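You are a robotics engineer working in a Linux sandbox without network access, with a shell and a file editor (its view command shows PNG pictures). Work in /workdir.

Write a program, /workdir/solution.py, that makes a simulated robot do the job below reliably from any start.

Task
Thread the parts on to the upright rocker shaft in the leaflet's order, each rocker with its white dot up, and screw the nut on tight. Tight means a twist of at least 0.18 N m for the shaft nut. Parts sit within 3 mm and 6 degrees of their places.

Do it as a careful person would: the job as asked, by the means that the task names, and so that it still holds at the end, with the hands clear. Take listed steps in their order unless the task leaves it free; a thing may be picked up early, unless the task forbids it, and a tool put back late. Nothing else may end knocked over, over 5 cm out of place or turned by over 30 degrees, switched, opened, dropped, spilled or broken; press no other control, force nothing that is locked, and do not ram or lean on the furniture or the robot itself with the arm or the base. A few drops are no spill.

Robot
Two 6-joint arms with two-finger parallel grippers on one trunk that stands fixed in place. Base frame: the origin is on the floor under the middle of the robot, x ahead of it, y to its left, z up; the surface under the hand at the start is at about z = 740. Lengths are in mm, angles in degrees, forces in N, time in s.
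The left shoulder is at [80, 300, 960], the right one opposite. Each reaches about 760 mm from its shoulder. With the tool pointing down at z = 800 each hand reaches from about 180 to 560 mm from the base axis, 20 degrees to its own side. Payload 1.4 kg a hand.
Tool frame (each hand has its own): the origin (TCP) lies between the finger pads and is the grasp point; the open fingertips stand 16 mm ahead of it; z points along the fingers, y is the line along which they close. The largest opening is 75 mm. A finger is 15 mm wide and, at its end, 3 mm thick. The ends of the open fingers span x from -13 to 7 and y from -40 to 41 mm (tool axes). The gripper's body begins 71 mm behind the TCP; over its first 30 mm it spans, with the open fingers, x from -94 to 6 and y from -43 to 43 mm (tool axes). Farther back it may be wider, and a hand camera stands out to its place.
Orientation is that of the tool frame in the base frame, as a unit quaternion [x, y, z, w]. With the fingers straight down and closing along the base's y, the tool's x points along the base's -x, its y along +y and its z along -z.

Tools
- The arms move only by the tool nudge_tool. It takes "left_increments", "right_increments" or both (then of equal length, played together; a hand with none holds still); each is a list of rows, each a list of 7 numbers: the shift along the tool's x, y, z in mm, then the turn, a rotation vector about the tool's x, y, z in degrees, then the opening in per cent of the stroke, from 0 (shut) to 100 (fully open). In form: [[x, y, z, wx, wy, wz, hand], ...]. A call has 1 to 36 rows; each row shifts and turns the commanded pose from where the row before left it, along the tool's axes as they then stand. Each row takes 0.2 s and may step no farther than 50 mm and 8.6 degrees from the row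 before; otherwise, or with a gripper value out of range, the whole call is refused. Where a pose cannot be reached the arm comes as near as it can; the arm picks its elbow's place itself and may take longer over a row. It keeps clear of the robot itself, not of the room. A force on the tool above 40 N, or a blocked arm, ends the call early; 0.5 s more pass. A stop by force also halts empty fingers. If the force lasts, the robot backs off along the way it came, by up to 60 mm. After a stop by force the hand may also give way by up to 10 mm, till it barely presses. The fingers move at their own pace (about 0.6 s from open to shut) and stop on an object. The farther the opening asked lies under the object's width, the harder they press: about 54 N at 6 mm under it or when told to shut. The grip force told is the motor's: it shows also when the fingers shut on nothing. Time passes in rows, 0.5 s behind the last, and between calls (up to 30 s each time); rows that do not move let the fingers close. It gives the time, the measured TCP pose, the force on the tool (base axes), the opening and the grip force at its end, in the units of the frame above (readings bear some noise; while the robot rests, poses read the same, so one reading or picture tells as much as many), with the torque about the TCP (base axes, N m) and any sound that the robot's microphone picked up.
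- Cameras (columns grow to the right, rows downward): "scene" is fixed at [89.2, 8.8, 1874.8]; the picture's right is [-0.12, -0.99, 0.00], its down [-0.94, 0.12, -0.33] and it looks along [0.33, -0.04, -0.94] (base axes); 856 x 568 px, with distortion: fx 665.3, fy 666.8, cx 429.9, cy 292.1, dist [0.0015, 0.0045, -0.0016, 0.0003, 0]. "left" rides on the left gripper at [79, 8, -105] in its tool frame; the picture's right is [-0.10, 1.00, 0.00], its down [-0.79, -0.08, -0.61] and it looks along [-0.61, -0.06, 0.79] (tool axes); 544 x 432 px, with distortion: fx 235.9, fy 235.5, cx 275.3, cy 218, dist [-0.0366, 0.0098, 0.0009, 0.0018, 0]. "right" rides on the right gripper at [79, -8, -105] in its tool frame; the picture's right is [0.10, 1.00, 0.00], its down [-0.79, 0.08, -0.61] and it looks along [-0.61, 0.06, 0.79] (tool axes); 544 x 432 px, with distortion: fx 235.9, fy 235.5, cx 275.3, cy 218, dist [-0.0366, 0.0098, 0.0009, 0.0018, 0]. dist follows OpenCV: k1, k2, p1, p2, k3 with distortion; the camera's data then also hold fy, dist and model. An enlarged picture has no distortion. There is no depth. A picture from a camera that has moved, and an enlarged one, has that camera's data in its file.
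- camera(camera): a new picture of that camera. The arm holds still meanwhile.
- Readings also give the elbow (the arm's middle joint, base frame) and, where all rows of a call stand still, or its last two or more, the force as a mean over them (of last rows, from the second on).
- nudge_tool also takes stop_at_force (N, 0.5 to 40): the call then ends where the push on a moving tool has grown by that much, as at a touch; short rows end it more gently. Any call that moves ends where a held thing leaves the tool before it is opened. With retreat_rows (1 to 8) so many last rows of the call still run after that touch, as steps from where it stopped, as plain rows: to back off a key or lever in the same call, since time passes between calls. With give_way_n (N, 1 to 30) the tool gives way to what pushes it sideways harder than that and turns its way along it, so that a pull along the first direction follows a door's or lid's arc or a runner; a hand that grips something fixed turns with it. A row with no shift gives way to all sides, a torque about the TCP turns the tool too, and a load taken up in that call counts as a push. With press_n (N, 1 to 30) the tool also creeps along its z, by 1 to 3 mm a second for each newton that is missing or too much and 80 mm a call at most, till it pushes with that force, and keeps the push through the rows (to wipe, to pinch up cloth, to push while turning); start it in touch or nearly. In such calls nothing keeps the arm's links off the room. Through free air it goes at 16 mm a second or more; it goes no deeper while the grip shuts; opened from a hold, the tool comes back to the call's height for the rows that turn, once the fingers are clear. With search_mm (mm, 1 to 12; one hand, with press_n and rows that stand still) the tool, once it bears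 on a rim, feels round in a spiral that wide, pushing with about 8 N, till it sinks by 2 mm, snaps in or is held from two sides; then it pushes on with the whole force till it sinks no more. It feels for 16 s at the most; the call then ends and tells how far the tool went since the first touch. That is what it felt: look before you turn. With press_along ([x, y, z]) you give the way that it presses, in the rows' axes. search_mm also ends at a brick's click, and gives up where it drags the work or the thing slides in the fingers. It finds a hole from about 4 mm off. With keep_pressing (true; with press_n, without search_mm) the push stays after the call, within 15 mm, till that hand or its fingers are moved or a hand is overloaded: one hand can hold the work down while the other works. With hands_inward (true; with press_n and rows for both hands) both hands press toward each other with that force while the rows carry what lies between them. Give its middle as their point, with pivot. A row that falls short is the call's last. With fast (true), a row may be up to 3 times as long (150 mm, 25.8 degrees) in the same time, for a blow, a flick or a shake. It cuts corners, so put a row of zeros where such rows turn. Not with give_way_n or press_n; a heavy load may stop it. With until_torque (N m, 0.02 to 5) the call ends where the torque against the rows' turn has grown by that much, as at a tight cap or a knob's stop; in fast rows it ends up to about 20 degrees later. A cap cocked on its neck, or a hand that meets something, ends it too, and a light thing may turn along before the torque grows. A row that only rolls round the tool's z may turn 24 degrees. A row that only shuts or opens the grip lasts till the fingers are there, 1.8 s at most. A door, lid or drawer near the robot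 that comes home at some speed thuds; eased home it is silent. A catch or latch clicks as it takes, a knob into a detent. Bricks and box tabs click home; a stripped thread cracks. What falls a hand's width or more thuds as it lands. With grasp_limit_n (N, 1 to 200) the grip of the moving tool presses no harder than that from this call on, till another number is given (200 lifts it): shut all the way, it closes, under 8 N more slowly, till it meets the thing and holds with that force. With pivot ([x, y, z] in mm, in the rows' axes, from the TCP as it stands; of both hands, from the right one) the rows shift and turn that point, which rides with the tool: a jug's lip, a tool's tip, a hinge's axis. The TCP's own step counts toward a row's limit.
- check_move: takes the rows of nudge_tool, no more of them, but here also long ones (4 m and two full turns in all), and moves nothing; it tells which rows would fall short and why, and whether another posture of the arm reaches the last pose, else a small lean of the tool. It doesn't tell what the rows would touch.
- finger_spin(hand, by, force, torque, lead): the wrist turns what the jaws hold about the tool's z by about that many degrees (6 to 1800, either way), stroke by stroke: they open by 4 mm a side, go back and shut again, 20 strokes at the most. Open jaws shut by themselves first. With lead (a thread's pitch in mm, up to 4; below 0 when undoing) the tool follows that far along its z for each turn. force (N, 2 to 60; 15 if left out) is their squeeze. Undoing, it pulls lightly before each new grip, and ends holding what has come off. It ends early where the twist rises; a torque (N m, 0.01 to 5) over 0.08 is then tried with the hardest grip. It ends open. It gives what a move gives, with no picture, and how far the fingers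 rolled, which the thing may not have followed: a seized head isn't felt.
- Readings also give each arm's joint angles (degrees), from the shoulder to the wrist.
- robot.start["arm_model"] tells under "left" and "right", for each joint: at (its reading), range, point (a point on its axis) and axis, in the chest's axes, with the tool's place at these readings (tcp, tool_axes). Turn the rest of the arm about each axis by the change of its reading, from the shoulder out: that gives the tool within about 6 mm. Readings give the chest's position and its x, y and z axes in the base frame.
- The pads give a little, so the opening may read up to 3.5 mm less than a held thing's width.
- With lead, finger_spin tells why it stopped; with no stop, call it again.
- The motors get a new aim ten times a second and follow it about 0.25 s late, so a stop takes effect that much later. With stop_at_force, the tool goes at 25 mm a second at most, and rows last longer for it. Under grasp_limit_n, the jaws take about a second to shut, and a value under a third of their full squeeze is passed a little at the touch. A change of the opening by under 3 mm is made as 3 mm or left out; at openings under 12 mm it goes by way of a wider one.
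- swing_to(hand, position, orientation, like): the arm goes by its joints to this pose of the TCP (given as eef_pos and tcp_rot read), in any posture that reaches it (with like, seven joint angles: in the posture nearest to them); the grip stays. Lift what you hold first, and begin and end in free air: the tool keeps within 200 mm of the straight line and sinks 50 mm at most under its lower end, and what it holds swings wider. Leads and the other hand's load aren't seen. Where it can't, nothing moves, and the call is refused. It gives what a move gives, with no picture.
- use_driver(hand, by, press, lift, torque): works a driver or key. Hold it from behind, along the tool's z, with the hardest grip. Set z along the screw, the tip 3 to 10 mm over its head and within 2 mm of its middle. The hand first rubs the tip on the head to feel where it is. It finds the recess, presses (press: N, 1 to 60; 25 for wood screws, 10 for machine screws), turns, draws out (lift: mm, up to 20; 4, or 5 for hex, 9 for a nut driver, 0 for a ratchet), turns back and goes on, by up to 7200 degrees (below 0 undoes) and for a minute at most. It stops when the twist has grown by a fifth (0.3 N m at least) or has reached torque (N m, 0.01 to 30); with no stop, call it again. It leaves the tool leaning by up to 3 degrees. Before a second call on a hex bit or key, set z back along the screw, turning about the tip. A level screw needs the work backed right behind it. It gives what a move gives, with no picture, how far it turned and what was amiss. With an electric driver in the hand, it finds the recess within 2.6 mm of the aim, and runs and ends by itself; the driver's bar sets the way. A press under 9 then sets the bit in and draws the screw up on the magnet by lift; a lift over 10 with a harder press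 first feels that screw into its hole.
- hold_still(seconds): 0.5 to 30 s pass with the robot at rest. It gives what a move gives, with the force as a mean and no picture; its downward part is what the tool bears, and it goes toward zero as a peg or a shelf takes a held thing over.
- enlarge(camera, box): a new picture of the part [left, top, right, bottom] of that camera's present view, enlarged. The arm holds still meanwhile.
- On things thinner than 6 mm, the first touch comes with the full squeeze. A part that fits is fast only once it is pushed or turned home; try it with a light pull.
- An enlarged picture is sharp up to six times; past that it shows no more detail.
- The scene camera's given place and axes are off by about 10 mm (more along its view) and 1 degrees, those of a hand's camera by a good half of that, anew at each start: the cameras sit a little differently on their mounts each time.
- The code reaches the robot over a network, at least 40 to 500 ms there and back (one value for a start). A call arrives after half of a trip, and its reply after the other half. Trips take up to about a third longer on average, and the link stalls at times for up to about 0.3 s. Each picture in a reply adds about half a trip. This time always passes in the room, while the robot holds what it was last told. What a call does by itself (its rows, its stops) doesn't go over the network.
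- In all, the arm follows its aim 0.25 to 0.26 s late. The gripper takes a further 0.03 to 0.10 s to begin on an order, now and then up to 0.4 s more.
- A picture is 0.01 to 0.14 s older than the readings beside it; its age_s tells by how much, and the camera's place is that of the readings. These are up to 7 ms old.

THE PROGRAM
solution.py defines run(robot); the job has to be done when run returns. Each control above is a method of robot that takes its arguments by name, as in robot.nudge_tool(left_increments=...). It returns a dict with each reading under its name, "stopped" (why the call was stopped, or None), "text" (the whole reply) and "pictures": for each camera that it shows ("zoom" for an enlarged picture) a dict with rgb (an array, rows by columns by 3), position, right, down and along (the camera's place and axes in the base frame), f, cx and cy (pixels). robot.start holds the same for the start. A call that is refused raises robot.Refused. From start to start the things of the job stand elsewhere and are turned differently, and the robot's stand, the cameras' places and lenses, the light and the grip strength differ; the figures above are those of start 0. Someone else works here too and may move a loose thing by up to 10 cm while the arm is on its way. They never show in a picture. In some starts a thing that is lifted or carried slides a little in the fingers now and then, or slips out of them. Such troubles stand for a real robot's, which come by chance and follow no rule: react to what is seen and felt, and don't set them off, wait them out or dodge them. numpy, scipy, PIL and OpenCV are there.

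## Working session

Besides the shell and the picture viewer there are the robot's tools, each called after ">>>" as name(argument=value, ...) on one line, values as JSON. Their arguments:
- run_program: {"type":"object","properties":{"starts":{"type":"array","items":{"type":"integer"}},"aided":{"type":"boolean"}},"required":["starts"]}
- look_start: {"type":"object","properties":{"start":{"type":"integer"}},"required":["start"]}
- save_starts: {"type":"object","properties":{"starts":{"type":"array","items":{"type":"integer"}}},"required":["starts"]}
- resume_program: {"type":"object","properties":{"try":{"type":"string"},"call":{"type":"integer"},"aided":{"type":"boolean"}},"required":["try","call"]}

Start 0 reads:
time: 0.0
left_eef_pos: [397.3, 302.9, 884.8]
left_tcp_rot: [0.001, 1.0, 0.002, 0.001]
left_contact_force: [-0.5, 0.3, -0.1]
left_torque: [0.01, -0.02, 0.0]
left_opening: 74.9
left_gripper_force: 0.1
left_joint angles: [-0.3, 26.7, 0.0, 93.3, 59.9, 90.3, -0.3]
left_elbow: [199.1, 301.1, 1196.0]
right_eef_pos: [396.7, -299.1, 883.9]
right_tcp_rot: [-0.004, 1.0, -0.003, -0.001]
right_contact_force: [-0.2, -0.2, -0.1]
right_torque: [-0.01, -0.01, 0.03]
right_opening: 74.9
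right_gripper_force: 0.0
right_joint angles: [0.3, 26.8, 0.0, 93.4, 59.9, 90.4, -0.2]
right_elbow: [199.0, -298.9, 1195.9]
chest position: [-0.0, 0.2, 959.9]
chest axes: [[1.0, 0.0, 0.0], [0.0, 1.0, 0.0], [0.0, 0.0, 1.0]]
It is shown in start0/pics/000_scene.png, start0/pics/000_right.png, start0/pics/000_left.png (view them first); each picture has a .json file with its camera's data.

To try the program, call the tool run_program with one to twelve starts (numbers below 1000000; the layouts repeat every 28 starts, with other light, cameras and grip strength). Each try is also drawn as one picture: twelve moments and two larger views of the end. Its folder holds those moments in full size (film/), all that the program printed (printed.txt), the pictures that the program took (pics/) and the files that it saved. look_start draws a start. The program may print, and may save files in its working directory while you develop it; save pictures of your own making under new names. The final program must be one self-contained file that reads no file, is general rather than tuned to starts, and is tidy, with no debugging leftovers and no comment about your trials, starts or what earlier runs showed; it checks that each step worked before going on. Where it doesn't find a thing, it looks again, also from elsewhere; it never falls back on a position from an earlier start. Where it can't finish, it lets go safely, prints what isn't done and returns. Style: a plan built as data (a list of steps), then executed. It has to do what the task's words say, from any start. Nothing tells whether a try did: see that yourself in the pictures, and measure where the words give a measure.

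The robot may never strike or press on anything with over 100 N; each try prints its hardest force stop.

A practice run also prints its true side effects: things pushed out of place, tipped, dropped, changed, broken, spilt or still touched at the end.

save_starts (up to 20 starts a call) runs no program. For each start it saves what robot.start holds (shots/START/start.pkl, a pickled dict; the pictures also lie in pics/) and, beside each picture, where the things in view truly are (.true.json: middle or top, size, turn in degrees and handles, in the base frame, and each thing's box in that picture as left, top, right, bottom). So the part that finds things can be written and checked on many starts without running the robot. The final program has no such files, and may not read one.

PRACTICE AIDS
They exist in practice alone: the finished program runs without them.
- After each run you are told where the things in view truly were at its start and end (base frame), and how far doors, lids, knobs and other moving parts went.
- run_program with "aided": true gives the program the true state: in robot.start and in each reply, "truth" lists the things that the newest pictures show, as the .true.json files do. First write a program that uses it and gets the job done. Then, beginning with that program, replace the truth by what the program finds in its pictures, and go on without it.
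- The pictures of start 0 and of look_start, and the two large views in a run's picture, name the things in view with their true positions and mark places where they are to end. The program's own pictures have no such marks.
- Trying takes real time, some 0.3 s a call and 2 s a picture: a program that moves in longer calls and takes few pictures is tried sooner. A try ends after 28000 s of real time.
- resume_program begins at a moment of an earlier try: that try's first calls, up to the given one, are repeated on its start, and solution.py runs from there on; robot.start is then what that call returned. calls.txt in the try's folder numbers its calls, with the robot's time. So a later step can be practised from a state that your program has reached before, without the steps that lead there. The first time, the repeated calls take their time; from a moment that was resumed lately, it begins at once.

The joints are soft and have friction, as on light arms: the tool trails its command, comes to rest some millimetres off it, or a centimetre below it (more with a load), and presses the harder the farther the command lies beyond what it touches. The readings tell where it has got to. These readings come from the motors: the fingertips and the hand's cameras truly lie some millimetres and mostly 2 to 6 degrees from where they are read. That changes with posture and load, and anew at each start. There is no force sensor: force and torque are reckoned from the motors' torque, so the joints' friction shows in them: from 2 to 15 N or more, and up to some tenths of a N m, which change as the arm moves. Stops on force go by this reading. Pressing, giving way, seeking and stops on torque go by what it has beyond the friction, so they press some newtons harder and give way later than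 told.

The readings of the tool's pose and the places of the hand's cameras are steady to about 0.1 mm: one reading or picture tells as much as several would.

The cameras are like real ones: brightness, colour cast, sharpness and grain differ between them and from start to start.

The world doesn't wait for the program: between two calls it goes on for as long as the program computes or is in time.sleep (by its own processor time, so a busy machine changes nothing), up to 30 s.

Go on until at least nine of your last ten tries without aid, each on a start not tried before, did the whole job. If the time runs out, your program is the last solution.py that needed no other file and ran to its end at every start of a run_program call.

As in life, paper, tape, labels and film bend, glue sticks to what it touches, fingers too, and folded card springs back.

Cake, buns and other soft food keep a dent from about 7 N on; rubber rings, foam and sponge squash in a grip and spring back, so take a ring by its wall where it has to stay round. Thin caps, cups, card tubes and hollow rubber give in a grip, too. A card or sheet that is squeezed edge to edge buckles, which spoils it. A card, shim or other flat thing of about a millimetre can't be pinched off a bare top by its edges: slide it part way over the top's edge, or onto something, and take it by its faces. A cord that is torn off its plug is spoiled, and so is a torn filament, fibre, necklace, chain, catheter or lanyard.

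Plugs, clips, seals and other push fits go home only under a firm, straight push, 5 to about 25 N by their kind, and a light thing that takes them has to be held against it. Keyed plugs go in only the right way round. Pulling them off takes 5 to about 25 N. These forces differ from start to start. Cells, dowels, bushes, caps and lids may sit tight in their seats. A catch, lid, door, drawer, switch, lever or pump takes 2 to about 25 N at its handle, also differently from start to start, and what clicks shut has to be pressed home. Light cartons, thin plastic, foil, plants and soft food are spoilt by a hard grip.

```bash
cd /workdir; ls -laR . | head -50; cat start0/pics/*.json; nproc; free -g; python3 -c "import numpy, scipy, cv2, PIL; print(numpy.__version__, scipy.__version__, cv2.__version__, PIL.__version__)"; python3 --version; pip list 2>/dev/null
```

```text
.:
total 16
drwxr-xr-x  4 agent agent 4096 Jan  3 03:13 .
drwxr-xr-x 22 root  root  4096 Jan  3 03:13 ..
drwxr-xr-x  2 agent agent 4096 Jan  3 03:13 pics
drwxr-xr-x  3 agent agent 4096 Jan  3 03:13 start0

./pics:
total 8
drwxr-xr-x 2 agent agent 4096 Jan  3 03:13 .
drwxr-xr-x 4 agent agent 4096 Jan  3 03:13 ..

./start0:
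total 12
drwxr-xr-x 3 agent agent 4096 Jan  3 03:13 .
drwxr-xr-x 4 agent agent 4096 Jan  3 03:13 ..
drwxr-xr-x 2 agent agent 4096 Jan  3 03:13 pics

./start0/pics:
total 1264
drwxr-xr-x 2 agent agent   4096 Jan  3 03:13 .
drwxr-xr-x 3 agent agent   4096 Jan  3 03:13 ..
-rw-r--r-- 1 agent agent    271 Jan  1  1970 000_left.json
-rw-r--r-- 1 agent agent 298275 Jan  1  1970 000_left.png
-rw-r--r-- 1 agent agent    274 Jan  1  1970 000_right.json
-rw-r--r-- 1 agent agent 369765 Jan  1  1970 000_right.png
-rw-r--r-- 1 agent agent    272 Jan  1  1970 000_scene.json
-rw-r--r-- 1 agent agent 601197 Jan  1  1970 000_scene.png
{"position": [319.1, 310.1, 989.1], "right": [0.0983, 0.9952, 0.0056], "down": [0.786, -0.081, 0.613], "along": [0.6105, -0.0559, -0.7901], "f": 235.9, "cx": 275.3, "cy": 218.0, "fy": 235.5, "dist": [-0.0366, 0.0098, 0.0009, 0.0018, 0], "model": "radial", "age_s": 0.043}{"position": [317.4, -309.0, 989.6], "right": [-0.1079, 0.9941, -0.0067], "down": [0.7869, 0.0896, 0.6105], "along": [0.6076, 0.0605, -0.792], "f": 235.9, "cx": 275.3, "cy": 218.0, "fy": 235.5, "dist": [-0.0366, 0.0098, 0.0009, 0.0018, 0], "model": "radial", "age_s": 0.041}{"position": [89.2, 8.8, 1874.8], "right": [-0.1248, -0.9922, 0.0], "down": [-0.9353, 0.1177, -0.3338], "along": [0.3312, -0.0417, -0.9426], "f": 665.3, "cx": 429.9, "cy": 292.1, "fy": 666.8, "dist": [0.0015, 0.0045, -0.0016, 0.0003, 0], "model": "radial", "age_s": 0.025}2
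               total        used        free      shared  buff/cache   available
Mem:               3           0           3           0           0           3
Swap:              0           0           0
2.3.5 1.16.1 4.12.0 12.3.0
Python 3.13.15
```

View /workdir/start0/pics/000_scene.png

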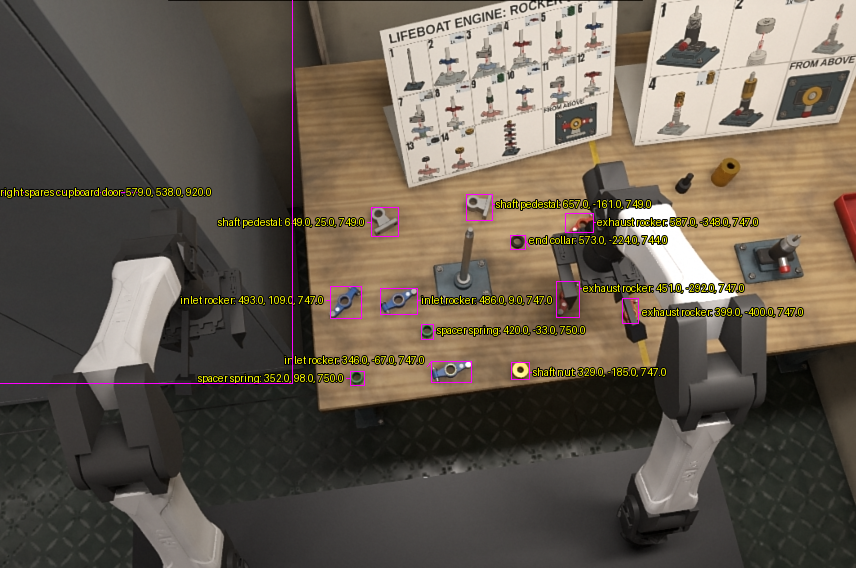

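View /workdir/start0/pics/000_right.png

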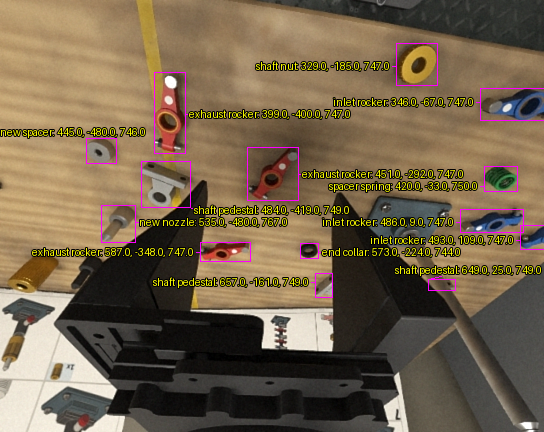

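View /workdir/start0/pics/000_left.png

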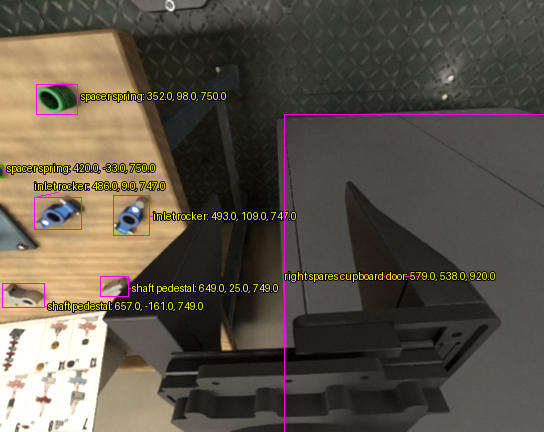

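>>> save_starts(starts=[0,1,2,3,4,5,6,7,8,9,10,11,12,13])

```text
shots/0: start.pkl, pics/000_scene.true.json, pics/000_right.true.json, pics/000_left.true.json
shots/1: start.pkl, pics/000_scene.true.json, pics/000_right.true.json, pics/000_left.true.json
shots/2: start.pkl, pics/000_scene.true.json, pics/000_right.true.json, pics/000_left.true.json
shots/3: start.pkl, pics/000_scene.true.json, pics/000_right.true.json, pics/000_left.true.json
shots/4: start.pkl, pics/000_scene.true.json, pics/000_right.true.json, pics/000_left.true.json
shots/5: start.pkl, pics/000_scene.true.json, pics/000_right.true.json, pics/000_left.true.json
shots/6: start.pkl, pics/000_scene.true.json, pics/000_right.true.json, pics/000_left.true.json
shots/7: start.pkl, pics/000_scene.true.json, pics/000_right.true.json, pics/000_left.true.json
shots/8: start.pkl, pics/000_scene.true.json, pics/000_right.true.json, pics/000_left.true.json
shots/9: start.pkl, pics/000_scene.true.json, pics/000_right.true.json, pics/000_left.true.json
shots/10: start.pkl, pics/000_scene.true.json, pics/000_right.true.json, pics/000_left.true.json
shots/11: start.pkl, pics/000_scene.true.json, pics/000_right.true.json, pics/000_left.true.json
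shots/12: start.pkl, pics/000_scene.true.json, pics/000_right.true.json, pics/000_left.true.json
shots/13: start.pkl, pics/000_scene.true.json, pics/000_right.true.json, pics/000_left.true.json
```

>>> look_start(start=1)

```text
time: 0.0
left_eef_pos: [397.6, 300.9, 886.4]
left_tcp_rot: [0.0, 1.0, -0.003, 0.003]
left_contact_force: [0.1, -0.1, -0.7]
left_torque: [-0.03, 0.02, -0.03]
left_opening: 75.0
left_gripper_force: 0.0
left_joint angles: [-0.2, 26.6, 0.0, 93.2, 60.0, 89.7, -0.3]
left_elbow: [197.9, 301.0, 1196.1]
right_eef_pos: [398.5, -301.6, 884.7]
right_tcp_rot: [0.001, 1.0, 0.001, 0.003]
right_contact_force: [0.6, -0.7, 0.5]
right_torque: [0.0, -0.02, 0.02]
right_opening: 75.0
right_gripper_force: 0.1
right_joint angles: [-0.3, 26.8, 0.0, 93.3, 59.6, 89.9, -0.2]
right_elbow: [198.9, -301.1, 1196.1]
chest position: [0.2, 0.1, 960.1]
chest axes: [[1.0, 0.0, 0.0], [0.0, 1.0, 0.0], [0.0, 0.0, 1.0]]
pictures: runs/002_start1/pics/000_scene.png, runs/002_start1/pics/000_right.png, runs/002_start1/pics/000_left.png
```

```bash
cd /workdir; ls shots/0 shots/0/pics; cat shots/0/pics/000_scene.true.json; echo; python3 -c "
import pickle
s=pickle.load(open('shots/0/start.pkl','rb'))
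for k,v in s.items():
    if k=='pictures':
        for c,p in v.items(): print(c,{a:(b if a!='rgb' else b.shape) for a,b in p.items()})
    else: print(k,repr(v))
"
```

```text
shots/0:
pics
start.pkl

shots/0/pics:
000_left.json
000_left.png
000_left.true.json
000_right.json
000_right.png
000_right.true.json
000_scene.json
000_scene.png
000_scene.true.json
{"time_s": 0.0, "things": [{"name": "inlet rocker", "centre": [346.0, -67.0, 747.0], "size": [71.0, 27.0, 14.0], "yaw": -80.0, "tilt": 0, "foot_top_z": [740.0, 754.0], "box": [431, 361, 471, 382]}, {"name": "shaft pedestal", "centre": [657.0, -161.0, 749.0], "size": [48.0, 46.0, 18.0], "yaw": -23.0, "tilt": 0, "foot_top_z": [740.0, 758.0], "box": [466, 194, 492, 220]}, {"name": "exhaust rocker", "centre": [399.0, -400.0, 747.0], "size": [75.0, 27.0, 14.0], "yaw": 170.0, "tilt": 0, "foot_top_z": [740.0, 754.0], "box": [622, 298, 638, 323]}, {"name": "spacer spring", "centre": [352.0, 98.0, 750.0], "size": [22.0, 22.0, 20.0], "yaw": -87.0, "tilt": 0, "foot_top_z": [740.0, 760.0], "box": [350, 371, 364, 385]}, {"name": "inlet rocker", "centre": [493.0, 109.0, 747.0], "size": [71.0, 27.0, 14.0], "yaw": 135.0, "tilt": 0, "foot_top_z": [740.0, 754.0], "box": [330, 286, 361, 318]}, {"name": "shaft pedestal", "centre": [484.0, -419.0, 749.0], "size": [48.0, 46.0, 18.0], "yaw": -110.0, "tilt": 0, "foot_top_z": [740.0, 758.0]}, {"name": "exhaust rocker", "centre": [451.0, -292.0, 747.0], "size": [75.0, 27.0, 14.0], "yaw": 150.0, "tilt": 0, "foot_top_z": [740.0, 754.0], "box": [556, 281, 579, 317]}, {"name": "spacer spring", "centre": [420.0, -33.0, 750.0], "size": [22.0, 22.0, 20.0], "yaw": -115.0, "tilt": 0, "foot_top_z": [740.0, 760.0], "box": [421, 324, 433, 339]}, {"name": "inlet rocker", "centre": [486.0, 9.0, 747.0], "size":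 [71.0, 27.0, 14.0], "yaw": -66.0, "tilt": 0, "foot_top_z": [740.0, 754.0], "box": [380, 288, 417, 314]}, {"name": "shaft pedestal", "centre": [649.0, 25.0, 749.0], "size": [48.0, 46.0, 18.0], "yaw": -65.0, "tilt": 0, "foot_top_z": [740.0, 758.0], "box": [371, 207, 398, 236]}, {"name": "exhaust rocker", "centre": [587.0, -348.0, 747.0], "size": [75.0, 27.0, 14.0], "yaw": 113.0, "tilt": 0, "foot_top_z": [740.0, 754.0], "box": [565, 213, 593, 232]}, {"name": "end collar", "centre": [573.0, -224.0, 744.0], "size": [26.0, 26.0, 8.0], "yaw": 168.0, "tilt": 0, "foot_top_z": [740.0, 748.0], "box": [510, 235, 525, 249]}, {"name": "shaft nut", "centre": [329.0, -185.0, 747.0], "size": [28.0, 28.0, 14.0], "yaw": -61.0, "tilt": 0, "foot_top_z": [740.0, 754.0], "box": [511, 362, 529, 379]}, {"name": "new spacer", "centre": [445.0, -480.0, 746.0], "size": [24.0, 24.0, 12.0], "yaw": 90.0, "tilt": 0, "foot_top_z": [740.0, 752.0]}, {"name": "new nozzle", "centre": [535.0, -480.0, 767.0], "size": [24.0, 24.0, 54.0], "yaw": 90.0, "tilt": 0, "foot_top_z": [740.0, 794.0]}, {"name": "right spares cupboard door", "centre": [579.0, 538.0, 920.0], "handles": [[530.0, 704.0, 1050.0]], "moves": "turns", "axis": [0.0, 0.0, 1.0], "pivot": [570.0, 326.0, 920.0], "now": 0.0, "shut_open": [0.0, 105.0], "box": [-9, -1, 292, 383]}]}
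stopped None
text 'time: 0.0\nleft_eef_pos: [397.3, 302.9, 884.8]\nleft_tcp_rot: [0.001, 1.0, 0.002, 0.001]\nleft_contact_force: [-0.5, 0.3, -0.1]\nleft_torque: [0.01, -0.02, 0.0]\nleft_opening: 74.9\nleft_gripper_force: 0.1\nleft_joint angles: [-0.3, 26.7, 0.0, 93.3, 59.9, 90.3, -0.3]\nleft_elbow: [199.1, 301.1, 1196.0]\nright_eef_pos: [396.7, -299.1, 883.9]\nright_tcp_rot: [-0.004, 1.0, -0.003, -0.001]\nright_contact_force: [-0.2, -0.2, -0.1]\nright_torque: [-0.01, -0.01, 0.03]\nright_opening: 74.9\nright_gripper_force: 0.0\nright_joint angles: [0.3, 26.8, 0.0, 93.4, 59.9, 90.4, -0.2]\nright_elbow: [199.0, -298.9, 1195.9]\nchest position: [-0.0, 0.2, 959.9]\nchest axes: [[1.0, 0.0, 0.0], [0.0, 1.0, 0.0], [0.0, 0.0, 1.0]]'
time 0.0
left_eef_pos [397.3, 302.9, 884.8]
left_tcp_rot [0.001, 1.0, 0.002, 0.001]
left_contact_force [-0.5, 0.3, -0.1]
left_torque [0.01, -0.02, 0.0]
left_opening 74.9
left_gripper_force 0.1
left_joint angles [-0.3, 26.7, 0.0, 93.3, 59.9, 90.3, -0.3]
left_elbow [199.1, 301.1, 1196.0]
right_eef_pos [396.7, -299.1, 883.9]
right_tcp_rot [-0.004, 1.0, -0.003, -0.001]
right_contact_force [-0.2, -0.2, -0.1]
right_torque [-0.01, -0.01, 0.03]
right_opening 74.9
right_gripper_force 0.0
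right_joint angles [0.3, 26.8, 0.0, 93.4, 59.9, 90.4, -0.2]
right_elbow [199.0, -298.9, 1195.9]
chest position [-0.0, 0.2, 959.9]
chest axes [[1.0, 0.0, 0.0], [0.0, 1.0, 0.0], [0.0, 0.0, 1.0]]
scene {'position': array([  89.2,    8.8, 1874.8]), 'right': array([-0.1248, -0.9922,  0.    ]), 'down': array([-0.9353,  0.1177, -0.3338]), 'along': array([ 0.3312, -0.0417, -0.9426]), 'f': 665.3, 'cx': 429.9, 'cy': 292.1, 'fy': 666.8, 'dist': array([ 0.0015,  0.0045, -0.0016,  0.0003,  0.    ]), 'model': 'radial', 'age_s': 0.025, 'rgb': (568, 856, 3)}
right {'position': array([ 317.4, -309. ,  989.6]), 'right': array([-0.1079,  0.9941, -0.0067]), 'down': array([0.7869, 0.0896, 0.6105]), 'along': array([ 0.6076,  0.0605, -0.792 ]), 'f': 235.9, 'cx': 275.3, 'cy': 218.0, 'fy': 235.5, 'dist': array([-0.0366,  0.0098,  0.0009,  0.0018,  0.    ]), 'model': 'radial', 'age_s': 0.041, 'rgb': (432, 544, 3)}
left {'position': array([319.1, 310.1, 989.1]), 'right': array([0.0983, 0.9952, 0.0056]), 'down': array([ 0.786, -0.081,  0.613]), 'along': array([ 0.6105, -0.0559, -0.7901]), 'f': 235.9, 'cx': 275.3, 'cy': 218.0, 'fy': 235.5, 'dist': array([-0.0366,  0.0098,  0.0009,  0.0018,  0.    ]), 'model': 'radial', 'age_s': 0.043, 'rgb': (432, 544, 3)}
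arm_model {'left': {'at': [-0.27, 26.74, 0.0, 93.29, 59.89, 90.33, -0.35], 'range': [[-148.0, 173.0], [-88.0, 118.0], [0.0, 0.0], [2.0, 175.0], [-88.0, 88.0], [2.0, 178.0], [-118.0, 118.0]], 'point': [[60.0, 300.0, -40.9], [80.0, 300.1, 0.0], [80.0, 300.1, 0.0], [198.8, 300.6, 235.8], [440.9, 301.8, 165.1], [480.5, 302.0, 91.1], [441.1, 302.0, 55.8]], 'axis': [[0.0, 0.0, -1.0], [-0.0047, 1.0, 0.0], [0.0, 0.0, 0.0], [-0.0047, 1.0, 0.0], [-0.0047, 1.0, 0.0], [1.0, 0.0047, 0.0013], [-0.0012, -0.0058, 1.0]], 'slides': [False, False, False, False, False, False, False], 'tcp': [397.2, 302.8, -75.3], 'tool_axes': [[-1.0, 0.0013, -0.0012], [0.0013, 1.0, 0.0058], [0.0012, 0.0058, -1.0]]}, 'right': {'at': [0.34, 26.83, 0.0, 93.36, 59.91, 90.38, -0.21], 'range': [[-148.0, 173.0], [-88.0, 118.0], [0.0, 0.0], [2.0, 175.0], [-88.0, 88.0], [2.0, 178.0], [-118.0, 118.0]], 'point': [[60.0, -300.0, -40.9], [80.0, -299.9, 0.0], [80.0, -299.9, 0.0], [199.1, -299.2, 235.6], [441.1, -297.7, 164.2], [480.4, -297.5, 90.2], [440.9, -298.0, 54.9]], 'axis': [[0.0, 0.0, 1.0], [-0.0059, 1.0, 0.0], [0.0, 0.0, 0.0], [-0.0059, 1.0, 0.0], [-0.0059, 1.0, 0.0], [-1.0, -0.0059, 0.0018], [-0.0018, -0.0066, -1.0]], 'slides': [False, False, False, False, False, False, False], 'tcp': [396.6, -299.3, -76.0], 'tool_axes': [[-1.0, -0.0095, 0.0019], [-0.0095, 0.9999, -0.0066], [-0.0018, -0.0066, -1.0]]}}
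```

View /workdir/runs/002_start1/pics/000_scene.png

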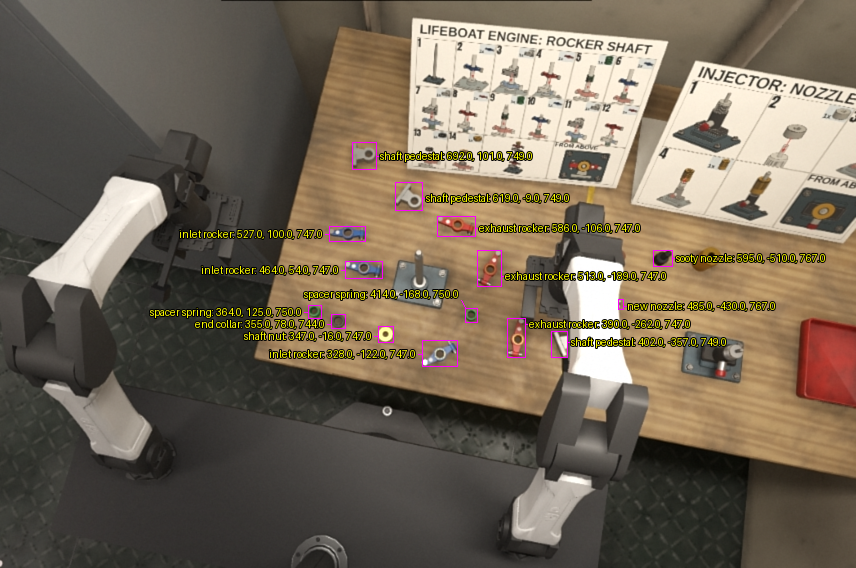

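>>> save_starts(starts=[14,15,16,17,18,19,20,21,22,23,24,25,26,27])

```text
shots/14: start.pkl, pics/000_scene.true.json, pics/000_right.true.json, pics/000_left.true.json
shots/15: start.pkl, pics/000_scene.true.json, pics/000_right.true.json, pics/000_left.true.json
shots/16: start.pkl, pics/000_scene.true.json, pics/000_right.true.json, pics/000_left.true.json
shots/17: start.pkl, pics/000_scene.true.json, pics/000_right.true.json, pics/000_left.true.json
shots/18: start.pkl, pics/000_scene.true.json, pics/000_right.true.json, pics/000_left.true.json
shots/19: start.pkl, pics/000_scene.true.json, pics/000_right.true.json, pics/000_left.true.json
shots/20: start.pkl, pics/000_scene.true.json, pics/000_right.true.json, pics/000_left.true.json
shots/21: start.pkl, pics/000_scene.true.json, pics/000_right.true.json, pics/000_left.true.json
shots/22: start.pkl, pics/000_scene.true.json, pics/000_right.true.json, pics/000_left.true.json
shots/23: start.pkl, pics/000_scene.true.json, pics/000_right.true.json, pics/000_left.true.json
shots/24: start.pkl, pics/000_scene.true.json, pics/000_right.true.json, pics/000_left.true.json
shots/25: start.pkl, pics/000_scene.true.json, pics/000_right.true.json, pics/000_left.true.json
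shots/26: start.pkl, pics/000_scene.true.json, pics/000_right.true.json, pics/000_left.true.json
shots/27: start.pkl, pics/000_scene.true.json, pics/000_right.true.json, pics/000_left.true.json
```

```bash
cd /workdir; mkdir -p view; cat > mont.py <<'E'
import pickle, numpy as np, cv2
for k in range(0,28,4):
    ims=[]
    for s in range(k,k+4):
        d=pickle.load(open(f'shots/{s}/start.pkl','rb'))
        im=d['scene']['rgb'][:,:,::-1].copy()
        cv2.putText(im,str(s),(10,30),0,1,(0,255,255),2)
        ims.append(im)
    cv2.imwrite(f'view/m{k}.png',np.vstack([np.hstack(ims[:2]),np.hstack(ims[2:])]))
E
python3 mont.py
python3 - <<'E'
import json,pickle
for s in range(28):
    t=json.load(open(f'/workdir/shots/{s}/pics/000_scene.true.json'))
    d=pickle.load(open(f'/workdir/shots/{s}/start.pkl','rb'))
    print(s, d['scene']['position'], d['scene']['f'], d['right']['f'], d['right']['rgb'].shape, d['right_eef_pos'])
    print('   ', '; '.join(f"{x['name'].split()[0][:3]}{x['name'].split()[-1][:3]} {x['centre'][0]:.0f},{x['centre'][1]:.0f},{x['centre'][2]:.0f} {x.get('yaw',0):.0f}"+(f" T{x['tilt']}" if x.get('tilt') else '') for x in t['things']))
E
```

```text
Traceback (most recent call last):
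  File "/workdir/mont.py", line 6, in <module>
    im=d['scene']['rgb'][:,:,::-1].copy()
       ~^^^^^^^^^
KeyError: 'scene'
Traceback (most recent call last):
  File "<stdin>", line 5, in <module>
KeyError: 'scene'
```

View /workdir/view/m0.png

```text
The path /workdir/view/m0.png does not exist. Please provide a valid path.
```

```bash
cd /workdir; sed -i "s/d\['scene'\]/d['pictures']['scene']/" mont.py; python3 mont.py
python3 - <<'E'
import json,pickle
for s in range(28):
    t=json.load(open(f'/workdir/shots/{s}/pics/000_scene.true.json'))
    D=pickle.load(open(f'/workdir/shots/{s}/start.pkl','rb')); d=D['pictures']
    print(s, d['scene']['position'], d['scene']['f'], d['right']['f'], d['right']['rgb'].shape, D['right_eef_pos'])
    print('   ', '; '.join(f"{x['name'].split()[0][:3]}{x['name'].split()[-1][:3]} {x['centre'][0]:.0f},{x['centre'][1]:.0f},{x['centre'][2]:.0f} {x.get('yaw',0):.0f}"+(f" T{x['tilt']}" if x.get('tilt') else '') for x in t['things']))
E
```

```text
0 [  89.2    8.8 1874.8] 665.3 235.9 (432, 544, 3) [396.7, -299.1, 883.9]
    inlroc 346,-67,747 -80; shaped 657,-161,749 -23; exhroc 399,-400,747 170; spaspr 352,98,750 -87; inlroc 493,109,747 135; shaped 484,-419,749 -110; exhroc 451,-292,747 150; spaspr 420,-33,750 -115; inlroc 486,9,747 -66; shaped 649,25,749 -65; exhroc 587,-348,747 113; endcol 573,-224,744 168; shanut 329,-185,747 -61; newspa 445,-480,746 90; newnoz 535,-480,767 90; rigdoo 579,538,920 0
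1 [ 204.3 -118.5 1897.1] 612.9 235.9 (432, 544, 3) [398.5, -301.6, 884.7]
    inlroc 328,-122,747 132; shaped 619,-9,749 156; exhroc 390,-262,747 1; spaspr 364,125,750 -72; inlroc 527,100,747 99; shaped 402,-357,749 -149; exhroc 513,-189,747 -13; spaspr 414,-168,750 9; inlroc 464,54,747 90; shaped 692,101,749 -168; exhroc 586,-106,747 84; endcol 355,78,744 -51; shanut 347,-16,747 -24; newspa 395,-430,746 90; newnoz 485,-430,767 90; soonoz 595,-510,767 90
2 [ 138.5 -175.3 1803.6] 767.3 235.9 (432, 544, 3) [396.4, -299.8, 885.4]
    inlroc 512,92,747 135; shaped 320,188,749 -82; exhroc 274,-207,747 136; spaspr 309,36,750 -92; inlroc 639,214,747 -34; shaped 296,-109,749 145; exhroc 454,-214,747 -167; spaspr 291,265,750 -9; inlroc 500,-68,747 6; shaped 429,177,749 31; exhroc 534,-235,747 -89; endcol 500,-15,744 -62; shanut 579,0,747 -127; newnoz 435,-330,767 90; newspa 345,-330,746 90; russpa 535,-330,746 90
3 [ 144.3  -90.7 1891.5] 664.6 235.9 (432, 544, 3) [395.9, -302.5, 884.3]
    inlroc 277,207,747 -75; shaped 655,350,749 11; exhroc 296,-23,747 -17; spaspr 561,93,750 175; inlroc 338,370,747 25; shaped 409,-103,749 55; exhroc 265,-105,747 -51; spaspr 507,22,750 141; inlroc 573,285,747 93; shaped 389,284,749 100; exhroc 337,47,747 157; endcol 589,381,744 14; shanut 488,-212,747 -112; newnoz 435,-230,767 90; newspa 345,-230,746 90; soonoz 545,-310,767 90
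4 [ 133.7  -80.1 1820.2] 761.8 235.9 (432, 544, 3) [397.6, -301.2, 884.4]
    inlroc 490,239,747 -82; shaped 535,42,749 102; exhroc 273,112,747 20; spaspr 563,239,750 23; inlroc 458,72,747 -92; shaped 426,-29,749 -101; exhroc 474,-189,747 76; spaspr 229,314,750 -19; inlroc 544,109,747 -170; shaped 330,223,749 -57; exhroc 571,-174,747 127; endcol 336,-10,744 96; shanut 275,-58,747 142; newnoz 435,-280,767 90; newspa 345,-280,746 90; russpa 535,-280,746 90
5 [ 154.5  -82.8 1803.6] 659.0 235.9 (432, 544, 3) [397.0, -302.9, 884.3]
    inlroc 507,150,747 -83; shaped 441,193,749 -119; exhroc 558,-87,747 44; spaspr 378,-4,750 160; inlroc 642,117,747 -8; shaped 491,-233,749 111; exhroc 449,-42,747 154; spaspr 726,169,750 118; inlroc 674,-20,747 87; shaped 545,280,749 27; exhroc 447,-142,747 148; endcol 424,-249,744 153; shanut 454,100,747 -24; newspa 495,-330,746 90; newnoz 585,-330,767 90; russpa 685,-330,746 90
6 [ 199.1   14.5 1821.9] 722.3 235.9 (432, 544, 3) [396.6, -299.4, 884.5]
    inlroc 494,176,747 116; shaped 288,-48,749 166; exhroc 287,95,747 65; spaspr 370,191,750 145; inlroc 518,50,747 46; shaped 257,-187,749 127; exhroc 434,-175,747 17; spaspr 597,-25,750 135; inlroc 311,229,747 -86; shaped 486,-102,749 163; exhroc 389,-114,747 165; endcol 264,275,744 -10; shanut 549,-97,747 -81; newnoz 435,-330,767 90; newspa 345,-330,746 90; russpa 535,-330,746 90
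7 [  81.2  245.2 2141.6] 767.3 235.9 (432, 544, 3) [397.1, -302.8, 884.1]
    inlroc 312,-110,747 91; shaped 512,102,749 -69; exhroc 376,-352,747 130; spaspr 596,-223,750 17; inlroc 308,29,747 -92; shaped 572,-134,749 -34; exhroc 346,-211,747 88; spaspr 518,-358,750 145; inlroc 384,-86,747 -61; shaped 491,12,749 101; exhroc 474,-244,747 -26; endcol 550,-263,744 75; shanut 390,-425,747 -96; newspa 395,-480,746 90; newnoz 485,-480,767 90; rigdoo 529,538,920 0
8 [ 134.8 -147.  1824.9] 767.3 235.9 (432, 544, 3) [395.7, -300.4, 884.0]
    inlroc 261,205,747 115; shaped 472,262,749 -10; exhroc 414,-214,747 -35; spaspr 335,227,750 -108; inlroc 303,315,747 -32; shaped 556,-57,749 3; exhroc 564,59,747 118; spaspr 298,81,750 140; inlroc 397,-40,747 -142; shaped 394,335,749 -38; exhroc 506,159,747 109; endcol 430,201,744 180; shanut 293,-19,747 100; newnoz 435,-280,767 90; newspa 345,-280,746 90; russpa 535,-280,746 90
9 [ 178.6  -63.7 1868.6] 767.3 235.9 (432, 544, 3) [396.1, -300.3, 884.5]
    inlroc 436,-27,747 -11; shaped 424,88,749 128; exhroc 302,-415,747 -175; spaspr 413,-231,750 -126; inlroc 328,109,747 -30; shaped 530,-5,749 -129; exhroc 625,-350,747 -175; spaspr 275,-120,750 34; inlroc 433,-298,747 54; shaped 531,105,749 -73; exhroc 260,-257,747 -58; endcol 336,9,744 131; shanut 498,-144,747 81; newnoz 435,-480,767 90; newspa 345,-480,746 90; russpa 535,-480,746 90
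10 [ 151.6    7.5 1878. ] 663.4 235.9 (432, 544, 3) [397.9, -300.3, 884.5]
    inlroc 508,92,747 22; shaped 382,257,749 -105; exhroc 343,-222,747 -54; spaspr 262,-182,750 -114; inlroc 618,252,747 80; shaped 448,-141,749 -173; exhroc 318,-74,747 179; spaspr 321,97,750 -11; inlroc 309,167,747 20; shaped 548,260,749 -169; exhroc 529,163,747 180; endcol 521,-28,744 -42; shanut 531,-127,747 172; newnoz 435,-330,767 90; newspa 345,-330,746 90; russpa 535,-330,746 90
11 [ 259.4  119.2 1827.8] 611.8 235.9 (432, 544, 3) [396.5, -299.5, 884.0]
    inlroc 471,7,747 122; shaped 595,-136,749 -170; exhroc 304,-100,747 69; spaspr 411,111,750 -108; inlroc 541,58,747 -92; shaped 264,-229,749 -111; exhroc 561,-278,747 -176; spaspr 388,-363,750 52; inlroc 574,-53,747 101; shaped 483,-140,749 24; exhroc 477,-275,747 120; endcol 380,-204,744 37; shanut 471,-358,747 24; newnoz 435,-480,767 90; newspa 345,-480,746 90; russpa 535,-480,746 90
12 [ 119.9   11.  1869.3] 687.7 235.9 (432, 544, 3) [398.3, -300.6, 884.2]
    inlroc 543,-93,747 30; shaped 558,104,749 171; exhroc 327,-83,747 -66; spaspr 249,66,750 -31; inlroc 443,102,747 -75; shaped 489,-304,749 135; exhroc 339,-335,747 25; spaspr 254,-44,750 167; inlroc 381,158,747 102; shaped 302,148,749 -118; exhroc 348,-179,747 -163; endcol 481,-26,744 -41; shanut 577,-237,747 -178; newnoz 435,-430,767 90; newspa 345,-430,746 90; soonoz 545,-510,767 90
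13 [ 208.3  -14.8 1850. ] 611.8 235.9 (432, 544, 3) [397.5, -300.0, 885.4]
    inlroc 316,102,747 129; shaped 602,298,749 81; exhroc 400,-164,747 -88; spaspr 355,-11,750 -56; inlroc 372,235,747 -57; shaped 486,241,749 29; exhroc 296,-185,747 -167; spaspr 272,196,750 -153; inlroc 583,70,747 -38; shaped 479,317,749 105; exhroc 549,-12,747 140; endcol 617,-83,744 -93; shanut 338,-63,747 -178; newnoz 435,-280,767 90; newspa 345,-280,746 90; russpa 535,-280,746 90
14 [ 240.5  443.8 1682.2] 699.6 235.9 (432, 544, 3) [396.2, -301.4, 884.0]
    inlroc 425,107,747 -83; shaped 337,206,749 -60; exhroc 534,-205,747 90; spaspr 344,-184,750 -28; inlroc 493,160,747 56; shaped 532,-297,749 156; exhroc 469,-164,747 67; spaspr 314,132,750 84; inlroc 619,-191,747 -81; shaped 603,-111,749 -89; exhroc 333,-43,747 135; endcol 427,-335,744 37; shanut 502,83,747 -119; newspa 395,-380,746 90; newnoz 485,-380,767 90; russpa 585,-380,746 90
15 [ 284.4  -48.8 1862. ] 647.5 235.9 (432, 544, 3) [397.2, -302.1, 884.6]
    inlroc 336,3,747 55; shaped 634,-95,749 14; exhroc 534,-205,747 103; spaspr 596,63,750 142; inlroc 352,112,747 -141; shaped 473,-13,749 -144; exhroc 353,-93,747 84; spaspr 350,-309,750 75; inlroc 443,119,747 67; shaped 531,68,749 14; exhroc 431,-335,747 29; endcol 598,-11,744 48; shanut 517,-333,747 -73; newspa 395,-480,746 90; newnoz 485,-480,767 90; russpa 585,-480,746 90
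16 [ 137.4   95.6 1845.4] 697.8 235.9 (432, 544, 3) [397.4, -298.2, 884.7]
    inlroc 336,135,747 -127; shaped 621,261,749 135; exhroc 524,-193,747 -78; spaspr 311,-90,750 113; inlroc 419,244,747 76; shaped 301,28,749 89; exhroc 393,-87,747 46; spaspr 530,-12,750 16; inlroc 242,-44,747 -86; shaped 531,257,749 64; exhroc 483,151,747 -91; endcol 251,214,744 -56; shanut 577,-22,747 86; newnoz 435,-330,767 90; newspa 345,-330,746 90; russpa 535,-330,746 90
17 [ 250.3  170.6 1840.3] 751.6 235.9 (432, 544, 3) [397.7, -301.8, 884.6]
    inlroc 455,123,747 158; shaped 312,127,749 -177; exhroc 362,-245,747 -97; spaspr 670,67,750 -64; inlroc 345,57,747 -25; shaped 525,40,749 -73; exhroc 443,-267,747 143; spaspr 308,-134,750 151; inlroc 534,-186,747 6; shaped 292,-19,749 84; exhroc 371,-412,747 166; endcol 565,-115,744 131; shanut 652,-231,747 106; newspa 395,-480,746 90; newnoz 485,-480,767 90; russpa 585,-480,746 90
18 [ 178.6    9.2 1875.4] 628.0 235.9 (432, 544, 3) [398.0, -302.2, 884.3]
    inlroc 265,-15,747 -73; shaped 333,36,749 -95; exhroc 451,-147,747 10; spaspr 347,261,750 173; inlroc 376,-72,747 -163; shaped 503,-235,749 106; exhroc 351,-162,747 158; spaspr 277,-154,750 79; inlroc 435,156,747 129; shaped 576,131,749 -62; exhroc 511,-66,747 6; endcol 341,131,744 -27; shanut 296,-322,747 54; newnoz 435,-330,767 90; newspa 345,-330,746 90; russpa 535,-330,746 90
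19 [ 165.9 -140.5 1806.2] 699.8 235.9 (432, 544, 3) [398.1, -301.0, 884.2]
    inlroc 333,215,747 111; shaped 507,-42,749 167; exhroc 277,-132,747 20; spaspr 515,239,750 -112; inlroc 275,40,747 163; shaped 334,-44,749 29; exhroc 488,-176,747 -8; spaspr 445,-71,750 63; inlroc 576,76,747 -153; shaped 597,237,749 -110; exhroc 373,-264,747 -84; endcol 513,150,744 -167; shanut 349,112,747 23; newnoz 435,-330,767 90; newspa 345,-330,746 90; russpa 535,-330,746 90
20 [ 201.4  166.4 1813.5] 716.4 235.9 (432, 544, 3) [393.0, -299.4, 884.3]
    inlroc 587,188,747 167; shaped 279,219,749 83; exhroc 348,-124,747 -4; spaspr 509,222,750 -155; inlroc 302,75,747 -175; shaped 569,58,749 137; exhroc 317,4,747 89; spaspr 235,-127,750 90; inlroc 470,134,747 76; shaped 496,-40,749 -19; exhroc 520,-123,747 -19; endcol 276,-220,744 152; shanut 380,127,747 63; newnoz 435,-330,767 90; newspa 345,-330,746 90; russpa 535,-330,746 90
21 [ 193.8   44.7 1879. ] 674.3 235.9 (432, 544, 3) [397.6, -302.9, 884.4]
    inlroc 280,-168,747 158; shaped 276,186,749 129; exhroc 523,-23,747 136; spaspr 308,23,750 31; inlroc 437,257,747 -144; shaped 586,-179,749 -103; exhroc 378,-72,747 -22; spaspr 522,-201,750 -28; inlroc 446,160,747 -84; shaped 544,239,749 44; exhroc 546,58,747 -177; endcol 320,82,744 -105; shanut 479,-113,747 102; newnoz 435,-330,767 90; newspa 345,-330,746 90; russpa 535,-330,746 90
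22 [ -77.4   95.4 2095.2] 767.3 235.9 (432, 544, 3) [397.5, -298.3, 884.8]
    inlroc 316,208,747 -113; shaped 460,-28,749 -56; exhroc 385,-122,747 -13; spaspr 566,16,750 -109; inlroc 551,83,747 -141; shaped 313,-51,749 127; exhroc 486,-180,747 -158; spaspr 408,153,750 137; inlroc 302,112,747 -143; shaped 452,216,749 -111; exhroc 563,-101,747 152; endcol 370,-217,744 -160; shanut 266,44,747 -162; newnoz 435,-330,767 90; newspa 345,-330,746 90; russpa 535,-330,746 90
23 [ 370.7  107.6 1919.1] 767.3 235.9 (432, 544, 3) [186.7, -624.8, 871.2]
    inlroc 606,-245,747 95; shaped 452,-129,749 -173; exhroc 399,-235,747 30; spaspr 686,-309,750 41; inlroc 333,-420,747 125; shaped 383,-583,749 11; exhroc 240,-320,747 174; spaspr 439,-430,750 -47; inlroc 592,-360,747 -115; shaped 410,-486,749 -33; exhroc 250,-533,747 148; endcol 271,-206,744 -177; shanut 291,-474,747 -56; newnoz 145,-612,767 45; russpa 216,-682,746 45; soonoz 166,-746,767 45
24 [  82.9   -6.4 1817.1] 617.5 235.9 (432, 544, 3) [397.3, -297.4, 884.1]
    inlroc 397,-35,747 -132; shaped 274,48,749 139; exhroc 571,-54,747 -77; spaspr 259,-61,750 70; inlroc 517,59,747 -62; shaped 434,-113,749 -95; exhroc 451,-205,747 -65; spaspr 267,-17,750 148; inlroc 489,264,747 29; shaped 524,174,749 131; exhroc 420,227,747 -87; endcol 384,307,744 -104; shanut 329,-159,747 -67; newnoz 435,-280,767 90; newspa 345,-280,746 90; russpa 535,-280,746 90
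25 [ 183.1  213.3 1830.5] 760.6 235.9 (432, 544, 3) [397.2, -300.8, 884.5]
    inlroc 239,-186,747 79; shaped 254,118,749 173; exhroc 384,-236,747 -177; spaspr 460,-21,750 -88; inlroc 294,-62,747 99; shaped 586,-123,749 -25; exhroc 298,-445,747 87; spaspr 545,-28,750 41; inlroc 490,-150,747 73; shaped 387,-1,749 -27; exhroc 513,98,747 -165; endcol 451,-294,744 -30; shanut 505,-327,747 -150; newnoz 435,-480,767 90; newspa 345,-480,746 90; russpa 535,-480,746 90
26 [ 115.7 -118.  1860. ] 673.5 235.9 (432, 544, 3) [397.5, -300.8, 884.5]
    inlroc 400,-116,747 152; shaped 534,339,749 -111; exhroc 516,-162,747 56; spaspr 297,268,750 46; inlroc 381,322,747 7; shaped 471,-35,749 -158; exhroc 289,-175,747 76; spaspr 362,256,750 53; inlroc 616,312,747 58; shaped 498,128,749 111; exhroc 522,225,747 -151; endcol 330,51,744 -145; shanut 395,-212,747 -37; newnoz 435,-280,767 90; newspa 345,-280,746 90; russpa 535,-280,746 90
27 [ 219.5   90.2 1838.2] 748.4 235.9 (432, 544, 3) [397.6, -300.1, 885.3]
    inlroc 378,-43,747 -169; shaped 541,30,749 -162; exhroc 271,-36,747 -132; spaspr 538,169,750 -82; inlroc 300,266,747 15; shaped 359,-150,749 97; exhroc 332,-245,747 96; spaspr 357,150,750 -124; inlroc 439,258,747 -68; shaped 290,66,749 -44; exhroc 499,-97,747 178; endcol 590,175,744 100; shanut 491,178,747 68; newnoz 435,-330,767 90; newspa 345,-330,746 90; russpa 535,-330,746 90
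```

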